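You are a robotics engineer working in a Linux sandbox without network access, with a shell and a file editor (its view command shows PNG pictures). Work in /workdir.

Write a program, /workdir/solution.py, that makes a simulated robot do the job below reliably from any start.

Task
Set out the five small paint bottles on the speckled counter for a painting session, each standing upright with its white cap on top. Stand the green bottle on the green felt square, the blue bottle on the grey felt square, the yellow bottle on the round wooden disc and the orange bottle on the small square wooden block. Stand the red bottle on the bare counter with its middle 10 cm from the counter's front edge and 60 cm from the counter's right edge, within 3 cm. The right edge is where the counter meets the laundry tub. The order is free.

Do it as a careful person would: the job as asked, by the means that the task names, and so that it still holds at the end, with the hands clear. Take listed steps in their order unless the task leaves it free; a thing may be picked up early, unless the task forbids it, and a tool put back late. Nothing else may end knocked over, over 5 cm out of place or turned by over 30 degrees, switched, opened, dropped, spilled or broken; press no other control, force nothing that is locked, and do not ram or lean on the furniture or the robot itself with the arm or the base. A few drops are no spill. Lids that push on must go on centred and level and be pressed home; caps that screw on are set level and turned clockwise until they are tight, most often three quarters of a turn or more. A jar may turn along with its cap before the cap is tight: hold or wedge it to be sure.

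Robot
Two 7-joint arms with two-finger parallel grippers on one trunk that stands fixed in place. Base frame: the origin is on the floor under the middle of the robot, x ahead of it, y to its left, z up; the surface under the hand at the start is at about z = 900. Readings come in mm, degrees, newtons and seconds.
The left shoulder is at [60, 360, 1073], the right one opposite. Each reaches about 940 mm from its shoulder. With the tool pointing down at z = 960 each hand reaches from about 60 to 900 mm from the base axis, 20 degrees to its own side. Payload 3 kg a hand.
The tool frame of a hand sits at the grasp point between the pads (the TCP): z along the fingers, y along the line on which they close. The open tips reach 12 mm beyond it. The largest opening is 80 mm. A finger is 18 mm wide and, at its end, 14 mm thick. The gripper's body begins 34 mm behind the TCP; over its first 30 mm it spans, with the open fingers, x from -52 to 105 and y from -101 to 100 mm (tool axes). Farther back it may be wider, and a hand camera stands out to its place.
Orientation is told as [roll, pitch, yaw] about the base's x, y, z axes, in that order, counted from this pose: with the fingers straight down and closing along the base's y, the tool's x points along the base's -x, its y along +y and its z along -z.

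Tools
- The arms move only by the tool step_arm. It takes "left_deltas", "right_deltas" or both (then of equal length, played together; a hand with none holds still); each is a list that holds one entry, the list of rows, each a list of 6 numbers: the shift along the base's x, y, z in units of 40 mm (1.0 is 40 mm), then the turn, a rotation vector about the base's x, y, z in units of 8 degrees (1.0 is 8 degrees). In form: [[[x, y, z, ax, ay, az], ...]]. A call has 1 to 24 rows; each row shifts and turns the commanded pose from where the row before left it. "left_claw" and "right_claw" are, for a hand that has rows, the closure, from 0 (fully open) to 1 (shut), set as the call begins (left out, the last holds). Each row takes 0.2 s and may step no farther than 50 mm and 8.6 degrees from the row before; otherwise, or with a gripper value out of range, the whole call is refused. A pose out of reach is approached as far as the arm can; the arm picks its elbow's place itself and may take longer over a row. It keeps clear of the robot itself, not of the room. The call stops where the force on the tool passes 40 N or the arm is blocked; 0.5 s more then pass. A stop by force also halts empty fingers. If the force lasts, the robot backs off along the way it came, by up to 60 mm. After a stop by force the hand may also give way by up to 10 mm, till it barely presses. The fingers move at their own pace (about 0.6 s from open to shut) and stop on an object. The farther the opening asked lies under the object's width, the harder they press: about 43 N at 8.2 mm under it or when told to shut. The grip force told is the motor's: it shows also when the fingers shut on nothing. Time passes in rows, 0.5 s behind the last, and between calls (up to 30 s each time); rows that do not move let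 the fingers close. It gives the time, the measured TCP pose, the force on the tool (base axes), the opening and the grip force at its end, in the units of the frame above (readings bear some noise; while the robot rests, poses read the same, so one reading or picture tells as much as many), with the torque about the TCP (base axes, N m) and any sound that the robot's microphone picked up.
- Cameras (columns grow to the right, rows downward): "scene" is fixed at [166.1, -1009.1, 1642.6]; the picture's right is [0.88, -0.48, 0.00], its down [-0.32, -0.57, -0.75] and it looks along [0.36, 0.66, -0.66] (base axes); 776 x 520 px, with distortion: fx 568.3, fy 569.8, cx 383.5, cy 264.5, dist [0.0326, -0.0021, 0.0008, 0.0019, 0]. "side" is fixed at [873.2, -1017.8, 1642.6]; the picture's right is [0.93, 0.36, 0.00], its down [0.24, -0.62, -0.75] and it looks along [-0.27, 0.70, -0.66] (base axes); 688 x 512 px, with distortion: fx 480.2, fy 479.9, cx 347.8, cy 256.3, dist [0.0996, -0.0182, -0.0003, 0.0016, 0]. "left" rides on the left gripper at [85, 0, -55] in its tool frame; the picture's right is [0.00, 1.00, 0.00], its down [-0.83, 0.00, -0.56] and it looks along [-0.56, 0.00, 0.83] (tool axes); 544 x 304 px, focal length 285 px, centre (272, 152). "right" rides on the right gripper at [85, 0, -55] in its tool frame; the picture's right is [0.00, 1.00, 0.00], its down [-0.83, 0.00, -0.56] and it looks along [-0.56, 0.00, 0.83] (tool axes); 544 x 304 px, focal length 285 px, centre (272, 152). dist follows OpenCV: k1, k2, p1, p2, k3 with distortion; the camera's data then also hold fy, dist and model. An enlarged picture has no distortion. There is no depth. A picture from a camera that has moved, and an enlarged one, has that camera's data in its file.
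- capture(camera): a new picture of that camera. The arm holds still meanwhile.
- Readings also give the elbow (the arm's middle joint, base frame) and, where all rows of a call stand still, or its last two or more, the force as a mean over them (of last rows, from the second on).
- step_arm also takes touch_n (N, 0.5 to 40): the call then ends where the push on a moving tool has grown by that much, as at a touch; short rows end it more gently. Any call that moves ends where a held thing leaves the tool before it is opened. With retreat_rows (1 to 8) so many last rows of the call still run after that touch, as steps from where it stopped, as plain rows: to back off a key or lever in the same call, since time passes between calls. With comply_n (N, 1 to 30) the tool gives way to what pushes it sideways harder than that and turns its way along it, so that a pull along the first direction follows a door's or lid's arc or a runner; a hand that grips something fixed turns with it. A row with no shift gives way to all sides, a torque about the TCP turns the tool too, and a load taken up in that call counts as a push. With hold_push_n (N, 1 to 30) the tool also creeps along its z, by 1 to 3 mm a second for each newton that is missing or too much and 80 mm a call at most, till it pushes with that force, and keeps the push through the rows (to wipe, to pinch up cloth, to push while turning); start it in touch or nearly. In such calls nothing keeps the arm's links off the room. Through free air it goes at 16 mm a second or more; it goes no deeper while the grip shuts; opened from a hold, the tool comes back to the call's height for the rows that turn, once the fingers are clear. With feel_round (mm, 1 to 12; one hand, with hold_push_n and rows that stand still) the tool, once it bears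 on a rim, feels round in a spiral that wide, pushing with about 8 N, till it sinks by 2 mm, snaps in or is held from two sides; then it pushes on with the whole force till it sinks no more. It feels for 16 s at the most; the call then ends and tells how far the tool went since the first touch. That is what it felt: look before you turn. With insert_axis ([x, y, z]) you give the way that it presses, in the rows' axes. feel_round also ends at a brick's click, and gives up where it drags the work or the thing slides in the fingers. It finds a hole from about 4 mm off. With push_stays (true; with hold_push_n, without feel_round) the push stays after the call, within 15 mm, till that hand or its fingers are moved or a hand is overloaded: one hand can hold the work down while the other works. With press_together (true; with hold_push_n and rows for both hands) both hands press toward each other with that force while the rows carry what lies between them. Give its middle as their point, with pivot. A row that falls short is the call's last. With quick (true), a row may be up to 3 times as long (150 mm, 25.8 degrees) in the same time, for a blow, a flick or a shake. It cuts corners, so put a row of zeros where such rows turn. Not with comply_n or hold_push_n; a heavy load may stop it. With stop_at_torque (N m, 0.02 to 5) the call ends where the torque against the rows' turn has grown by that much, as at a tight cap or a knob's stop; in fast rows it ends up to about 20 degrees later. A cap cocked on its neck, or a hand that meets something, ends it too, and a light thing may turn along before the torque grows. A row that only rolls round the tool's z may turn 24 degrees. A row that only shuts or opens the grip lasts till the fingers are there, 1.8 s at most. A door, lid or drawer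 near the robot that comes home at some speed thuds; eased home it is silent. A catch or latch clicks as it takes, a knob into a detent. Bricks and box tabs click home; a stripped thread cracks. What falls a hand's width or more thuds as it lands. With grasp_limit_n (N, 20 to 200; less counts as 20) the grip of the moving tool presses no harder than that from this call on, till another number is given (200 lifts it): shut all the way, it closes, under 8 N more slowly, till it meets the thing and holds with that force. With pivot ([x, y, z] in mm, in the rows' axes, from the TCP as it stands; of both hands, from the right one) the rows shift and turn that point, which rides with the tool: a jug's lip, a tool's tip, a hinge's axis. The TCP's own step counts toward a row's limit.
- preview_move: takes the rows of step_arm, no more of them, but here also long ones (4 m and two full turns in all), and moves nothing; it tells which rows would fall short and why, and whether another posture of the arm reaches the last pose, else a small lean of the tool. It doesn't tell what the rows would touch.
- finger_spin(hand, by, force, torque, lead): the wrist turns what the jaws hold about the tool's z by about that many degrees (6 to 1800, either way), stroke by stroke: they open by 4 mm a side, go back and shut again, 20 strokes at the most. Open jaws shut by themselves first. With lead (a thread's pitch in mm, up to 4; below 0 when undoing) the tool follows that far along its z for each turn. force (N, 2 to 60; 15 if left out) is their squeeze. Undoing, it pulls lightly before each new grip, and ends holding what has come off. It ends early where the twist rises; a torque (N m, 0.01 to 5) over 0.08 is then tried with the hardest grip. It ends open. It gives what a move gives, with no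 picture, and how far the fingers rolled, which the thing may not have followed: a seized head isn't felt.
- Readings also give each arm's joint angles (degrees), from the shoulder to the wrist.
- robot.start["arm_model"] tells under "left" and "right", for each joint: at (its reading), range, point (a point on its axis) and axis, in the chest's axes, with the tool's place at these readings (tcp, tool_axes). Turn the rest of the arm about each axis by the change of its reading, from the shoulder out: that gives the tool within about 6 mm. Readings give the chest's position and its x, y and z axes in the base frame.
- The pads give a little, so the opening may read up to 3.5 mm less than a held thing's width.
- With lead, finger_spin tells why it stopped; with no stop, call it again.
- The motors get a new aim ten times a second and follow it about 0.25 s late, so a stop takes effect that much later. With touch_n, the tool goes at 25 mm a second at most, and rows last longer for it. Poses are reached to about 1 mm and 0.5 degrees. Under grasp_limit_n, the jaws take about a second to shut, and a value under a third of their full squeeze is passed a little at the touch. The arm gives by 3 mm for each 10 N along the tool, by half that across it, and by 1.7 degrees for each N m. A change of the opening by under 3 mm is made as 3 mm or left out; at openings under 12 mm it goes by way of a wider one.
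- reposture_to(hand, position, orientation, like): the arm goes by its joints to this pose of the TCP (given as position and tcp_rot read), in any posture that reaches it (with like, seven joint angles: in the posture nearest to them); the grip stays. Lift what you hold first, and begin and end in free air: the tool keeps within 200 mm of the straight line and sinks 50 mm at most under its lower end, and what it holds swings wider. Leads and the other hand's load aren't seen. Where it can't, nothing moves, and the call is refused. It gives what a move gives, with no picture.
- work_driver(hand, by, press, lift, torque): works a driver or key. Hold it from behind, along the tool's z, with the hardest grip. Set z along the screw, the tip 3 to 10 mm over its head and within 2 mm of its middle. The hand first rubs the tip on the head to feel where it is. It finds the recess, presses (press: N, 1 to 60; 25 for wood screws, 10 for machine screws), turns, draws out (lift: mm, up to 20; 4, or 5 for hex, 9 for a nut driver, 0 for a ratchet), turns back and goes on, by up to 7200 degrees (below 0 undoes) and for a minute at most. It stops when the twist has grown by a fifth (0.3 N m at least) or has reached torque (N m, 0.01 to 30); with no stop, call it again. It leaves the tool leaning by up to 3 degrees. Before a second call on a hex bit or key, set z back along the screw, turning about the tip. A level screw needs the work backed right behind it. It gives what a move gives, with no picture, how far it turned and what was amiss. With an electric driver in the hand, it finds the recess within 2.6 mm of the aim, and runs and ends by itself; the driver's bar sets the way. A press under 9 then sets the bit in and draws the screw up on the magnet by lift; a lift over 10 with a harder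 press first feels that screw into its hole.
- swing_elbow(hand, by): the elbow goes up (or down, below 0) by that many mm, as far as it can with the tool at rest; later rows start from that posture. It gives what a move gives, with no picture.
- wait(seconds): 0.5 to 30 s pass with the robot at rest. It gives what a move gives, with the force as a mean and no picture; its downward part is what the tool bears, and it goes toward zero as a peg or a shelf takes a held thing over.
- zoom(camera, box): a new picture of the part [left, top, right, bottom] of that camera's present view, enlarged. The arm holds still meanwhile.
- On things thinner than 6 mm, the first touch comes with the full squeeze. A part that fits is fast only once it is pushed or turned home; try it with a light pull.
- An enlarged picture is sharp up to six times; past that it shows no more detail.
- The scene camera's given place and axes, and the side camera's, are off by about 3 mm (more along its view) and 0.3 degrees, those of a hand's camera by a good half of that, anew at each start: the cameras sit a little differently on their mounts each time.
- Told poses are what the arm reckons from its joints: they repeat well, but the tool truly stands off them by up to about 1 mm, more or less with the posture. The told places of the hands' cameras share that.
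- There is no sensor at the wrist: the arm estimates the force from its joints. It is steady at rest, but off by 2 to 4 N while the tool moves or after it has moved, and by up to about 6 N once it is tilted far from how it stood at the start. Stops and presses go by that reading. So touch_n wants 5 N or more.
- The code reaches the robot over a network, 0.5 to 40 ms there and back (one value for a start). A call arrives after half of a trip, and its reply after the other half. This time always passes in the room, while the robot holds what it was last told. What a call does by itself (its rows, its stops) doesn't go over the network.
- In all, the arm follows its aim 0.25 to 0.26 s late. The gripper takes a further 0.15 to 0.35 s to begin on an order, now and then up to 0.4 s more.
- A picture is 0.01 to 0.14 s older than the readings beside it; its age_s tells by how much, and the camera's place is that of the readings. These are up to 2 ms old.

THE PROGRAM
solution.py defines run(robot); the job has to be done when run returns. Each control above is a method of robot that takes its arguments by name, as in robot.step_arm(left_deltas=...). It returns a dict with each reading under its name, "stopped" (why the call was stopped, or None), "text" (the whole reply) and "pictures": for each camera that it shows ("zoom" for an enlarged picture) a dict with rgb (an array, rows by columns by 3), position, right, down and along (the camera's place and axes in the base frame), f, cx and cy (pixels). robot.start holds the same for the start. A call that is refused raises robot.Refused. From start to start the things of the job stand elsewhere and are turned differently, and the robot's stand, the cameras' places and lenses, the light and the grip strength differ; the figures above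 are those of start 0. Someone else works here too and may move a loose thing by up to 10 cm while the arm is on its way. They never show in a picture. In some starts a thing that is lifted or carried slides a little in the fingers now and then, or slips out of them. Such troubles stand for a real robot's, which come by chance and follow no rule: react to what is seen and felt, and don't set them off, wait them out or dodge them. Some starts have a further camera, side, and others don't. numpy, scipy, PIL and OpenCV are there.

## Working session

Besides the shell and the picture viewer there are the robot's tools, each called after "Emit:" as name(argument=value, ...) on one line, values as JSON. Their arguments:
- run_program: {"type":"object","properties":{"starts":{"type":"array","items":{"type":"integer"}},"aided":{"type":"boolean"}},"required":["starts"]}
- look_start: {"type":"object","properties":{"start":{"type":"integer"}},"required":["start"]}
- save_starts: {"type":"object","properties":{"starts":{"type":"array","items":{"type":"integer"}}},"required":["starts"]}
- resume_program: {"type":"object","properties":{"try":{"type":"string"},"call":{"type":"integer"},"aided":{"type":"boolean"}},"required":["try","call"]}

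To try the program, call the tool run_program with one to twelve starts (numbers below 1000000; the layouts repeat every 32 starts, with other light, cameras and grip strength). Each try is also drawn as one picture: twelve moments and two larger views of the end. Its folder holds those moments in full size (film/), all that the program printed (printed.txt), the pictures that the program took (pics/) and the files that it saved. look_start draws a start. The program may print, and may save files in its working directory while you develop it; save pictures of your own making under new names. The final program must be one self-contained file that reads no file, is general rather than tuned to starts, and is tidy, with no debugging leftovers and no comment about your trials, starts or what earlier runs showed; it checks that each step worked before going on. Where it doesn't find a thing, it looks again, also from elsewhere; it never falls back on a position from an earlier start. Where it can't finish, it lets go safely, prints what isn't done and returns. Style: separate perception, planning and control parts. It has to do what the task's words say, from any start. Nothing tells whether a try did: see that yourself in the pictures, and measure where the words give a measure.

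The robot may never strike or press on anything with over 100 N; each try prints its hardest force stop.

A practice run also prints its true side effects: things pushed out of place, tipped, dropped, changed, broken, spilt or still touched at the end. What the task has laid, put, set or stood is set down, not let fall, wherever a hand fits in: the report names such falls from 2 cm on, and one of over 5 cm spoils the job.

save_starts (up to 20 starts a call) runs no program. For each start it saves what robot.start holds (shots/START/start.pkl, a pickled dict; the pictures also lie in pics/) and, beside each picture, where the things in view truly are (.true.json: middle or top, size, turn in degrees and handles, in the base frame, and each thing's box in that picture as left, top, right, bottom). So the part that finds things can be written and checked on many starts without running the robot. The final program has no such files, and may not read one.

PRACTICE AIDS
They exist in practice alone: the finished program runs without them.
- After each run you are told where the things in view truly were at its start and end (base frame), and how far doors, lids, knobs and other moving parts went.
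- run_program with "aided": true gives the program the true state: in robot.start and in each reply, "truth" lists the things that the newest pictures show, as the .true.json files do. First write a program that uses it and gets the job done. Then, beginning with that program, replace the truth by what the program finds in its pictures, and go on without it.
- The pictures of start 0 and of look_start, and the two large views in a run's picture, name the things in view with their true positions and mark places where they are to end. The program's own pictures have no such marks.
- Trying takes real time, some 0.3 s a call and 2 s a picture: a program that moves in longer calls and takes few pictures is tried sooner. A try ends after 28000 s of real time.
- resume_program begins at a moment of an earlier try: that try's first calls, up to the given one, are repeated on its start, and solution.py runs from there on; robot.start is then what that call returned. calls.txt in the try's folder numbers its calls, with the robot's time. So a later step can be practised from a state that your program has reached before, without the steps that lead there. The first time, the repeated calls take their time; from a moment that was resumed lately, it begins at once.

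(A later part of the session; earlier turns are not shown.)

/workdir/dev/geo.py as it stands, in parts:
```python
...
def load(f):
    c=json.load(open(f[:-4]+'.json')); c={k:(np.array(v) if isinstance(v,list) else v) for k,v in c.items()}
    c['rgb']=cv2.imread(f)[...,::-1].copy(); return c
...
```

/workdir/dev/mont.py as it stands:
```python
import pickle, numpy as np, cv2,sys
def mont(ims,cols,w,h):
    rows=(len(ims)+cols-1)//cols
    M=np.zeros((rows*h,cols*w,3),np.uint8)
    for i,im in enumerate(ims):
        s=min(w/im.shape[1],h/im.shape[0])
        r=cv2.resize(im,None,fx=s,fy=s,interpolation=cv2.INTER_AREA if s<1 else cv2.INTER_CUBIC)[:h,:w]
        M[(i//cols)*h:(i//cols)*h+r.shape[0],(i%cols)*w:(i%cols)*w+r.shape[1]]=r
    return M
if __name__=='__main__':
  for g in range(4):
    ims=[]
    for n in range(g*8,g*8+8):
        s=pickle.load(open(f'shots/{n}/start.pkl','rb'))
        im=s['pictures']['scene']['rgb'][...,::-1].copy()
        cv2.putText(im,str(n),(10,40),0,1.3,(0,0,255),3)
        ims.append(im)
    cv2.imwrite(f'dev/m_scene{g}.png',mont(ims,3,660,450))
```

```bash
cd /workdir; ls; ls dev; cat dev/geo.py; cat dev/sheet.py; cat solution.py; ls runs | head -50
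```

```text
dev
pics
runs
shots
solution.py
start0
geo.py
lay.png
m2.py
m_hand.png
m_scene0.png
m_scene1.png
m_scene2.png
m_scene3.png
m_sceneB.png
mont.py
probe_pick.py
s.png
sheet.py
summ.py
tab.py
tab.txt
tab2.py
import numpy as np, json, cv2
def load(f):
    c=json.load(open(f[:-4]+'.json')); c={k:(np.array(v) if isinstance(v,list) else v) for k,v in c.items()}
    c['rgb']=cv2.imread(f)[...,::-1].copy(); return c
def proj(c,P):
    d=np.asarray(P,float)-c['position']; x=d@c['right']/(d@c['along']); y=d@c['down']/(d@c['along'])
    if 'dist' in c:
        k1,k2,p1,p2,k3=c['dist']; r=x*x+y*y; g=1+k1*r+k2*r*r+k3*r**3
        x,y=x*g+2*p1*x*y+p2*(r+2*x*x),y*g+p1*(r+2*y*y)+2*p2*x*y
    return np.stack([c['cx']+c['f']*x,c['cy']+c.get('fy',c['f'])*y],-1)
def frame_of(n):
    T=json.load(open(f'/workdir/shots/{n%32}/pics/000_scene.true.json'))['things']
    c=[t for t in T if t['name']=='dye counter top'][0]
    a=np.radians(c['yaw']+90); X=np.array([np.cos(a),np.sin(a),0]);Y=np.array([-X[1],X[0],0])
    o=np.array(c['top'])*[1,1,0]-120*X-620*Y
    return o,np.array([X,Y,[0,0,1]]).T
import sys,glob; sys.path.insert(0,'/workdir/dev')
from mont import *
out=sys.argv[1]; cols=int(sys.argv[2]); w=int(sys.argv[3]); h=int(sys.argv[4])
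ims=[]
for f in sys.argv[5:]:
    im=cv2.imread(f); cv2.putText(im,f.split('/')[-1][:-4],(5,18),0,.6,(0,0,255),2); ims.append(im)
cv2.imwrite(out,mont(ims,cols,w,h))
import numpy as np, cv2, pickle, time
from scipy.spatial.transform import Rotation as Rot
E=lambda *a:Rot.from_euler('xyz',a,degrees=True)
def pose(r,h):
    return np.array(r[h+'_position']), E(*r[h+'_tcp_rot'])
def run(robot):
    LOG=open('log.txt','w')
    def print(*a): LOG.write(' '.join(map(str,a))+'\n'); LOG.flush()
    st={'r':robot.start}; shots=[]
    def rows(h,p,rot,step=40):
        p0,r0=pose(st['r'],h)
        d=np.array(p)-p0; w=(rot*r0.inv()).as_rotvec(degrees=True)
        n=int(min(24,max(1,np.ceil(np.linalg.norm(d)/step),np.ceil(np.linalg.norm(w)/8))))
        return [list(np.r_[d/40/n,w/8/n])]*n
    def ok(h,p,rot):
        r=robot.preview_move(**{h+'_deltas':[rows(h,p,rot)]}); print('   pv',r['text'],[k for k in r])
        return 'fall short' not in r['text']
    def move(h,p,rot,**k):
        r=robot.step_arm(**{h+'_deltas':[rows(h,p,rot)]},**k); st['r']=r
        print('  move',h,np.round(p),'err %.1f'%np.linalg.norm(np.array(r[h+'_position'])-p),r['stopped'],r[h+'_joint angles'])
    def shot(h,tag):
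        r=robot.capture(camera=h); shots.append(dict(tag=tag,hand=h,pic=r['pictures'][h],truth=r['truth'],pos=st['r'][h+'_position'],rot=st['r'][h+'_tcp_rot'],width=st['r'][h+'_width']))
    T=robot.start['truth']
    c=[t for t in T if t['name']=='dye counter top'][0]
    a=np.radians(c['yaw']+90); X=np.array([np.cos(a),np.sin(a)]);Y=np.array([-X[1],X[0]]); A=np.degrees(a)
    o=np.array(c['top'][:2])-120*X-620*Y
    W=lambda u,v,z:np.r_[o+u*X+v*Y,z]
    for h in('left','right'):
        p,_=pose(st['r'],h); move(h,[p[0]-90,p[1],1220],E(0,20,0)); shot(h,'first')
    sh={'left':np.array([60,360]),'right':np.array([60,-360])}
    park={'left':[330,500,1250],'right':[330,-500,1250]}
    last=None
    for v in list(range(1200,-1,-120)):
        h=min(sh,key=lambda h:np.linalg.norm(sh[h]-W(0,v,0)[:2])); ot='left' if h=='right' else 'right'
        if h!=last and (last or h=='left'): move(ot,park[ot],E(0,0,0))
        if h!=last and not last and h=='right': move(ot,park[ot],E(0,0,0))
        last=h
        for uc,pitch in[(0,12),(-30,6),(-70,0),(-120,-8)]:
            R=E(0,pitch,A); cam=W(uc,v,1240); p=cam-R.apply([-85,0,55])
            if ok(h,p,R): move(h,p,R); shot(h,'survey'); print('survey',v,uc); break
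    # close looks
    for t in T:
        if t['name'] in('paint bottle','felt patch','printing block','wooden blank'):
            q=np.array(t['centre'][:2]); h=min(sh,key=lambda h:np.linalg.norm(sh[h]-q)); ot='left' if h=='right' else 'right'
            if h!=last: move(last,[*pose(st['r'],last)[0][:2],1150],E(0,0,A)); move(ot,park[ot],E(0,0,0)); move(h,[*q,1150],E(0,0,A))
            last=h
            move(h,[*(q-10*X),1085],E(0,0,A),**{h+'_claw':.25}); shot(h,'close')
    pickle.dump(dict(shots=shots,truth=T,o=o,A=A),open('data.pkl','wb'))
003_start4
004_start0
005_start0
005_start1
005_start2
005_start3
005_start4
005_start5
006_start10
006_start11
006_start12
006_start13
006_start14
006_start15
006_start2
006_start4
006_start6
006_start7
006_start8
006_start9
007_start33
007_start34
007_start36
007_start38
007_start43
007_start46
007_start49
007_start54
007_start55
007_start59
```

```bash
cd /workdir; cat dev/probe_pick.py; cat runs/007_start33/log.txt | head -60
```

```text
import numpy as np, cv2, pickle, time
from scipy.spatial.transform import Rotation as Rot
E=lambda *a:Rot.from_euler('xyz',a,degrees=True)
def pose(r,h):
    return np.array(r[h+'_position']), E(*r[h+'_tcp_rot'])
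def run(robot):
    LOG=open('log.txt','w')
    def print(*a): LOG.write(' '.join(map(str,a))+'\n'); LOG.flush()
    st={'r':robot.start}
    def move(h,p,rot,step=40,**k):
        p0,r0=pose(st['r'],h)
        d=np.array(p)-p0; w=(rot*r0.inv()).as_rotvec(degrees=True)
        n=int(min(24,max(1,np.ceil(np.linalg.norm(d)/step),np.ceil(np.linalg.norm(w)/8))))
        rows=[list(np.r_[d/40/n,w/8/n])]*n
        r=robot.step_arm(**{h+'_deltas':[rows]},**k); st['r']=r
        err=np.linalg.norm(np.array(r[h+'_position'])-p)
        print('  move',h,np.round(p),'err %.1f'%err,r['stopped'],'w',r[h+'_width'],'F',r[h+'_wrist_force'],r[h+'_gripper_force'],r['clock'],[l for l in r['text'].split('\n') if 'sound' in l or 'short' in l or 'heard' in l])
        return r
    T=robot.start['truth']
    c=[t for t in T if t['name']=='dye counter top'][0]
    a=np.radians(c['yaw']+90); X=np.array([np.cos(a),np.sin(a)]);Y=np.array([-X[1],X[0]]); A=np.degrees(a)
    o=np.array(c['top'][:2])-120*X-620*Y
    W=lambda u,v,z:np.r_[o+u*X+v*Y,z]
    UV=lambda p:np.array([(np.array(p[:2])-o)@X,(np.array(p[:2])-o)@Y])
    B=[t for t in T if t['name']=='paint bottle']; F=[t for t in T if t['name']=='felt patch']
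    print(len(B),len(F))
    th=dict(zip(['green','blue','yellow','orange','red'],B)); th.update(gf=F[0],yf=F[1],disc=[t for t in T if t['name']=='wooden blank'][0],block=[t for t in T if t['name']=='printing block'][0])
    def look(h,tag=''):
        r=robot.capture(camera=h)
        seen=[t for t in r['truth'] if t['name'] in('paint bottle','felt patch','wooden blank','printing block')]
        from scipy.optimize import linear_sum_assignment as L
        ks=list(th); C=np.array([[ (np.linalg.norm(np.array(t['centre'])-th[k]['centre'])**.5+(0 if t['name']==th[k]['name'] else 999)-(15 if k==st.get('held') and np.linalg.norm(np.array(t['centre'])-st['r'][h+'_position'])<70 else 0)) for k in ks] for t in seen]).reshape(len(seen),len(ks))
        for i,j in zip(*L(C)):
            k=ks[j]; d=np.array(seen[i]['centre'])-th[k]['centre']
            if k==st.get('held'): print('   HELD',tag,k,np.round(np.array(seen[i]['centre'])-st['r'][h+'_position'],1),'tilt',seen[i].get('tilt'))
            elif np.linalg.norm(d)>2: print('   MOVED',tag,k,d,seen[i].get('tilt'),'t',r['clock'],'hand dist',np.round(np.array(st['r'][h+'_position'])-th[k]['centre']))
            th[k]=seen[i]
    obst=[(330,460,92),(330,570,35),(90,260,62),(82,1186,70)]
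    def yaw_for(p,me):
        best=None
        for y in range(-90,91,15):
            R=E(0,0,y).as_matrix()[:2,:2]
            body=np.array([(x,yy) for x in(-31,0,31) for yy in np.linspace(-101,101,11)]+[(52,-25),(52,25),(-105,-20),(-105,20),(-70,0)])@R.T+UV(p)
            fin=np.array([(x,yy) for x in(-10,10) for yy in(-55,-30,30,55)])@R.T+UV(p)
            cl=min(np.linalg.norm(body-np.array(q[:2]),axis=1).min()-q[2] for q in obst)
            cf=min(np.linalg.norm(fin-UV(th[k]['centre']),axis=1).min()-16 for k in ['green','blue','yellow','orange','red'] if k!=me)
            s=min(cl,cf*2,30)-abs(y)*.03
            if best is None or s>best[0]: best=(s,y)
        return E(0,0,best[1]+A)
    sh={'left':np.array([60,360]),'right':np.array([60,-360])}
    park={'left':[380,480,1250],'right':[380,-480,1250]}
    if A<-10: park['right']=[150,-700,1250]
    last=None
    for b,g,zg in [('yellow','disc',908),('green','gf',906),('blue','yf',906),('red',None,900),('orange','block',924)]:
        goal=lambda: np.array(th[g]['centre'][:2]) if g else W(100,600,0)[:2]
        h=min(sh,key=lambda h:max(np.linalg.norm(sh[h]-goal()),np.linalg.norm(sh[h]-th[b]['centre'][:2])))
        ot='left' if h=='right' else 'right'
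        print('==',b,h)
        if last!=h: move(ot,park[ot],E(0,0,0))
        last=h
        p=np.array(th[b]['centre']); R=yaw_for(p,b)
        move(h,[p[0],p[1],1150],R,**{h+'_claw':0.25}); look(h,'hi')
        for z in (1080,1025):
            p=np.array(th[b]['centre']); R=yaw_for(p,b)
            move(h,[p[0],p[1],z],R); look(h,'z%d'%z)
        p=np.array(th[b]['centre'])
        if th[b]['tilt']>10: print('fallen');  move(h,[p[0],p[1],1150],R); continue
        move(h,[p[0],p[1],973],R,step=15); look(h,'around')
        r=move(h,[p[0],p[1],973],R,**{h+'_claw':1.0}); r=move(h,[p[0],p[1],973],R)
        st['held']=b; look(h,'shut')
        move(h,[p[0],p[1],1005],R,step=20); look(h,'lift30')
        move(h,[p[0],p[1],1110],R,step=30); look(h,'lifted'); robot.zoom(camera=h,box=[130,100,414,304])
        q=goal(); R=yaw_for(q,b)
        r=move(h,[q[0],q[1],1110],R,step=30); look(h,'carried')
        q=goal(); R=yaw_for(q,b)
        r=move(h,[q[0],q[1],zg+73+35],R,step=30); look(h,'lowered')
        if r[h+'_width']>10:
            q=goal()
            r=move(h,[q[0],q[1],zg+73-6],R,step=3,touch_n=6); look(h,'touched')
        pp=np.array(r[h+'_position'])
        r=move(h,pp,R,**{h+'_claw':0.3}); r=move(h,pp,R)
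        move(h,[pp[0],pp[1],1150],R); look(h,'after'); st['held']=None
        print('RESULT',b,np.array(th[b]['centre'])-np.r_[goal(),zg+49],th[b]['tilt'])
  move left [ 412.  247. 1220.] err 0.5 None [6.7, -21.4, 6.6, 116.6, 6.6, 103.7, 13.2]
  move right [ 562. -225. 1220.] err 0.3 None [8.2, 6.5, 5.2, 86.0, 4.4, 106.8, 13.8]
  move right [ 330 -500 1250] err 1.2 None [-4.4, -46.7, -14.1, 131.7, -10.1, 94.0, -14.8]
   pv every row is in reach ['stopped', 'text', 'every row is in reach', 'truth', 'pictures']
  move left [ 602.  420. 1169.] err 1.3 None [-1.8, 4.8, -4.1, 96.2, -1.0, 91.2, -6.2]
survey 1200 0
   pv every row is in reach ['stopped', 'text', 'every row is in reach', 'truth', 'pictures']
  move left [ 602.  300. 1169.] err 1.7 None [4.4, 5.1, 1.3, 95.8, 1.1, 91.2, 6.0]
survey 1080 0
   pv every row is in reach ['stopped', 'text', 'every row is in reach', 'truth', 'pictures']
  move left [ 602.  180. 1169.] err 0.6 None [11.0, 9.4, 6.8, 90.3, 2.5, 91.5, 17.5]
survey 960 0
   pv every row is in reach ['stopped', 'text', 'every row is in reach', 'truth', 'pictures']
  move left [ 602.   60. 1169.] err 0.3 None [18.2, 19.2, 11.1, 77.1, 2.3, 94.7, 29.0]
survey 840 0
  move left [ 330  500 1250] err 1.6 None [-1.4, -47.1, -15.6, 131.4, -11.3, 94.6, -13.0]
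   pv every row is in reach ['stopped', 'text', 'every row is in reach', 'truth', 'pictures']
  move right [ 602.  -60. 1169.] err 0.5 None [14.1, 19.7, 16.5, 76.8, 0.3, 94.9, 30.2]
survey 720 0
   pv every row is in reach ['stopped', 'text', 'every row is in reach', 'truth', 'pictures']
  move right [ 602. -180. 1169.] err 0.6 None [6.0, 9.7, 12.2, 90.1, 1.8, 91.9, 18.1]
survey 600 0
   pv every row is in reach ['stopped', 'text', 'every row is in reach', 'truth', 'pictures']
  move right [ 602. -300. 1169.] err 0.3 None [-0.6, 5.0, 6.8, 95.9, 0.6, 91.2, 6.2]
survey 480 0
   pv every row is in reach ['stopped', 'text', 'every row is in reach', 'truth', 'pictures']
  move right [ 602. -420. 1169.] err 0.7 None [-6.8, 4.6, 1.1, 96.3, -1.2, 90.7, -5.2]
survey 360 0
   pv every row is in reach ['stopped', 'text', 'every row is in reach', 'truth', 'pictures']
  move right [ 602. -540. 1169.] err 0.7 None [-13.1, 9.5, -4.4, 90.1, -2.8, 91.7, -17.5]
survey 240 0
   pv every row is in reach ['stopped', 'text', 'every row is in reach', 'truth', 'pictures']
  move right [ 602. -660. 1169.] err 1.2 None [-20.2, 19.4, -8.8, 76.4, -2.7, 95.3, -29.1]
survey 120 0
   pv every row is in reach ['stopped', 'text', 'every row is in reach', 'truth', 'pictures']
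  move right [ 602. -780. 1169.] err 1.0 None [-29.3, 37.0, -11.3, 49.7, -0.9, 103.1, -38.9]
survey 0 0
  move right [ 602. -780. 1150.] err 1.0 None [-30.3, 25.0, -10.1, 72.8, 4.3, 82.6, -40.0]
  move right [ 330 -500 1250] err 1.2 None [-24.7, -44.9, -1.7, 132.0, -1.1, 92.8, -25.9]
  move left [ 580.  155. 1150.] err 0.4 None [12.6, -0.5, 9.0, 107.3, 0.0, 73.2, 21.5]
  move left [ 570.  155. 1085.] err 1.5 None [12.7, -0.5, 9.2, 117.1, 0.0, 63.4, 21.8]
  move left [ 730.  282. 1085.] err 0.7 None [4.5, 22.5, 2.7, 85.8, -1.1, 71.8, 7.2]
  move left [ 696.  176. 1085.] err 0.7 None [11.4, 19.7, 5.7, 90.0, -2.3, 70.4, 17.6]
  move left [ 569.  263. 1085.] err 0.5 None [7.3, -5.7, 3.4, 123.1, 0.5, 62.5, 10.4]
  move left [ 569.  263. 1150.] err 0.5 None [7.2, -7.8, 3.4, 115.8, 0.5, 72.0, 10.4]
  move left [ 330  500 1250] err 1.8 None [-3.1, -46.5, -14.7, 131.4, -10.7, 94.3, -14.2]
  move right [ 588. -224. 1150.] err 1.6 None [-14.7, -3.8, 28.3, 110.6, 1.8, 72.6, 13.1]
  move right [ 578. -224. 1085.] err 1.4 None [-13.9, -2.7, 28.3, 119.4, 1.5, 63.2, 13.4]
  move right [ 589. -376. 1085.] err 0.6 None [-20.6, -3.7, 18.4, 120.5, 1.5, 63.2, -3.3]
  move right [ 671. -231. 1085.] err 1.3 None [-13.3, 14.4, 28.0, 99.5, -7.5, 67.8, 17.0]
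  move right [ 672. -231. 1150.] err 1.1 None [-12.9, 12.6, 28.0, 92.2, -6.2, 76.4, 16.2]
  move right [ 330 -500 1250] err 1.3 None [-25.9, -44.6, -1.1, 131.9, -0.7, 92.7, -26.7]
  move left [ 627.   66. 1150.] err 1.6 None [14.0, 14.5, 15.4, 88.3, -3.8, 77.7, 29.7]
  move left [ 617.   66. 1085.] err 1.4 None [14.1, 14.2, 15.4, 98.6, -3.9, 67.8, 30.4]
  move left [ 616.   65. 1150.] err 0.9 None [14.3, 13.0, 15.5, 90.4, -3.4, 77.0, 30.0]
  move left [ 330  500 1250] err 1.2 None [-3.9, -46.8, -14.3, 131.6, -10.7, 94.3, -14.3]
  move right [ 645.  -32. 1150.] err 1.3 None [-1.9, 25.8, 41.2, 78.2, -16.8, 82.1, 38.4]
  move right [ 635.  -32. 1085.] err 1.2 None [-5.1, 25.2, 42.7, 89.1, -17.5, 72.7, 40.4]
```

```bash
cd /workdir; cat dev/mont.py; cat > dev/show7.py <<'E'
import sys,pickle,cv2,numpy as np
sys.path.insert(0,'/workdir/dev')
from mont import mont
d=pickle.load(open(f'/workdir/runs/{sys.argv[1]}/data.pkl','rb'))
tags=sys.argv[2].split(',')
ims=[]
for i,s in enumerate(d['shots']):
    if s['tag'] in tags:
        im=s['pic']['rgb'][::-1,::-1,::-1].copy(); cv2.putText(im,f"{i} {s['tag']} {s['hand']}",(5,298),0,.5,(0,0,255),2); ims.append(im)
cv2.imwrite('/workdir/dev/s.png',mont(ims,3,544,304))
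E
python dev/show7.py 007_start33 first,survey
```

```text
import pickle, numpy as np, cv2,sys
def mont(ims,cols,w,h):
    rows=(len(ims)+cols-1)//cols
    M=np.zeros((rows*h,cols*w,3),np.uint8)
    for i,im in enumerate(ims):
        s=min(w/im.shape[1],h/im.shape[0])
        r=cv2.resize(im,None,fx=s,fy=s,interpolation=cv2.INTER_AREA if s<1 else cv2.INTER_CUBIC)[:h,:w]
        M[(i//cols)*h:(i//cols)*h+r.shape[0],(i%cols)*w:(i%cols)*w+r.shape[1]]=r
    return M
if __name__=='__main__':
  for g in range(4):
    ims=[]
    for n in range(g*8,g*8+8):
        s=pickle.load(open(f'shots/{n}/start.pkl','rb'))
        im=s['pictures']['scene']['rgb'][...,::-1].copy()
        cv2.putText(im,str(n),(10,40),0,1.3,(0,0,255),3)
        ims.append(im)
    cv2.imwrite(f'dev/m_scene{g}.png',mont(ims,3,660,450))
```

View /workdir/dev/s.png

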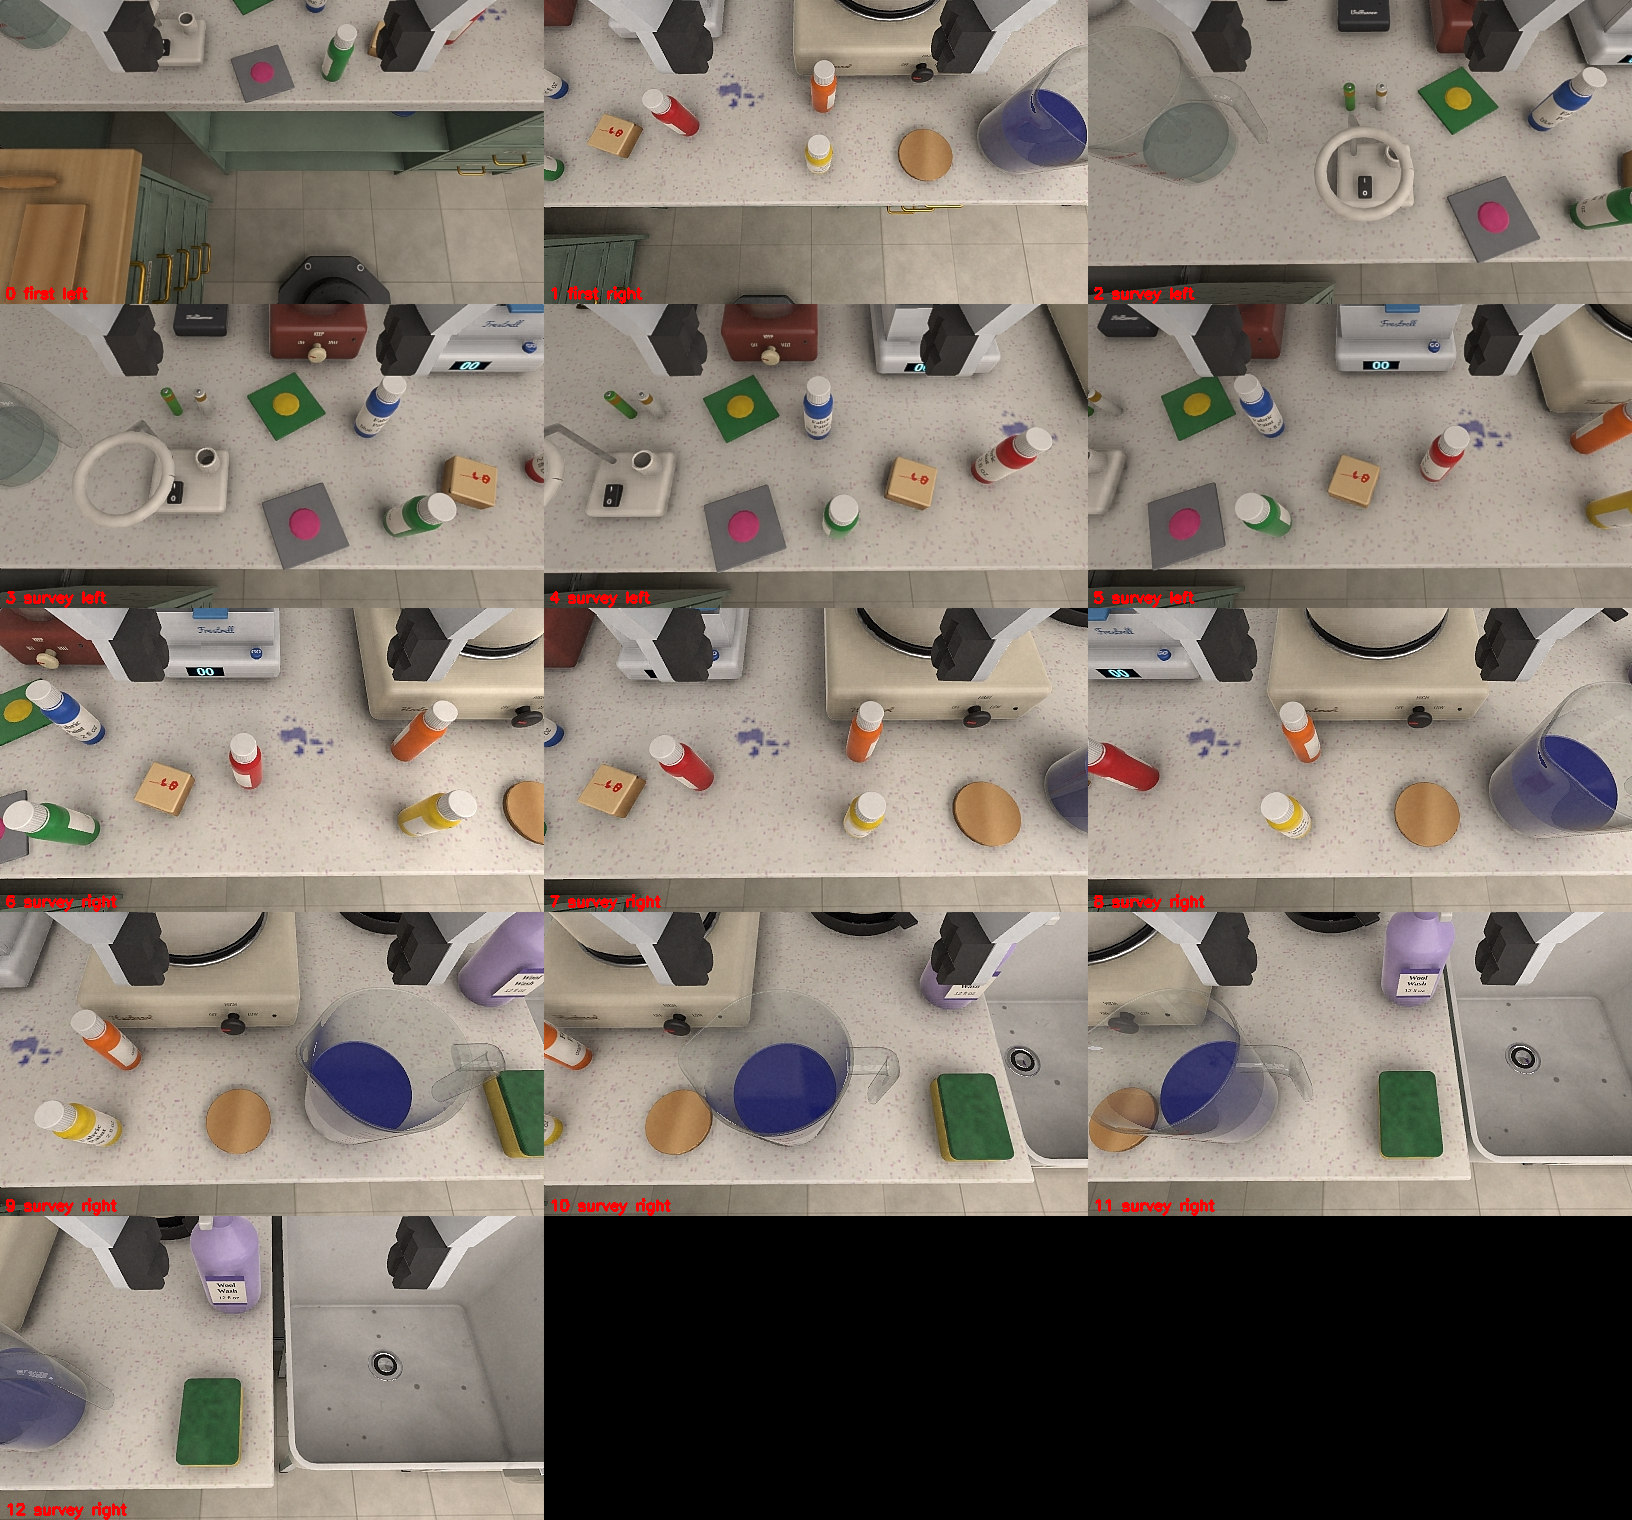

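```bash
cd /workdir; python dev/show7.py 007_start36 first,survey; cp dev/s.png dev/s1.png; python dev/show7.py 007_start46 close; cp dev/s.png dev/s2.png
```

```text
(no output)
```

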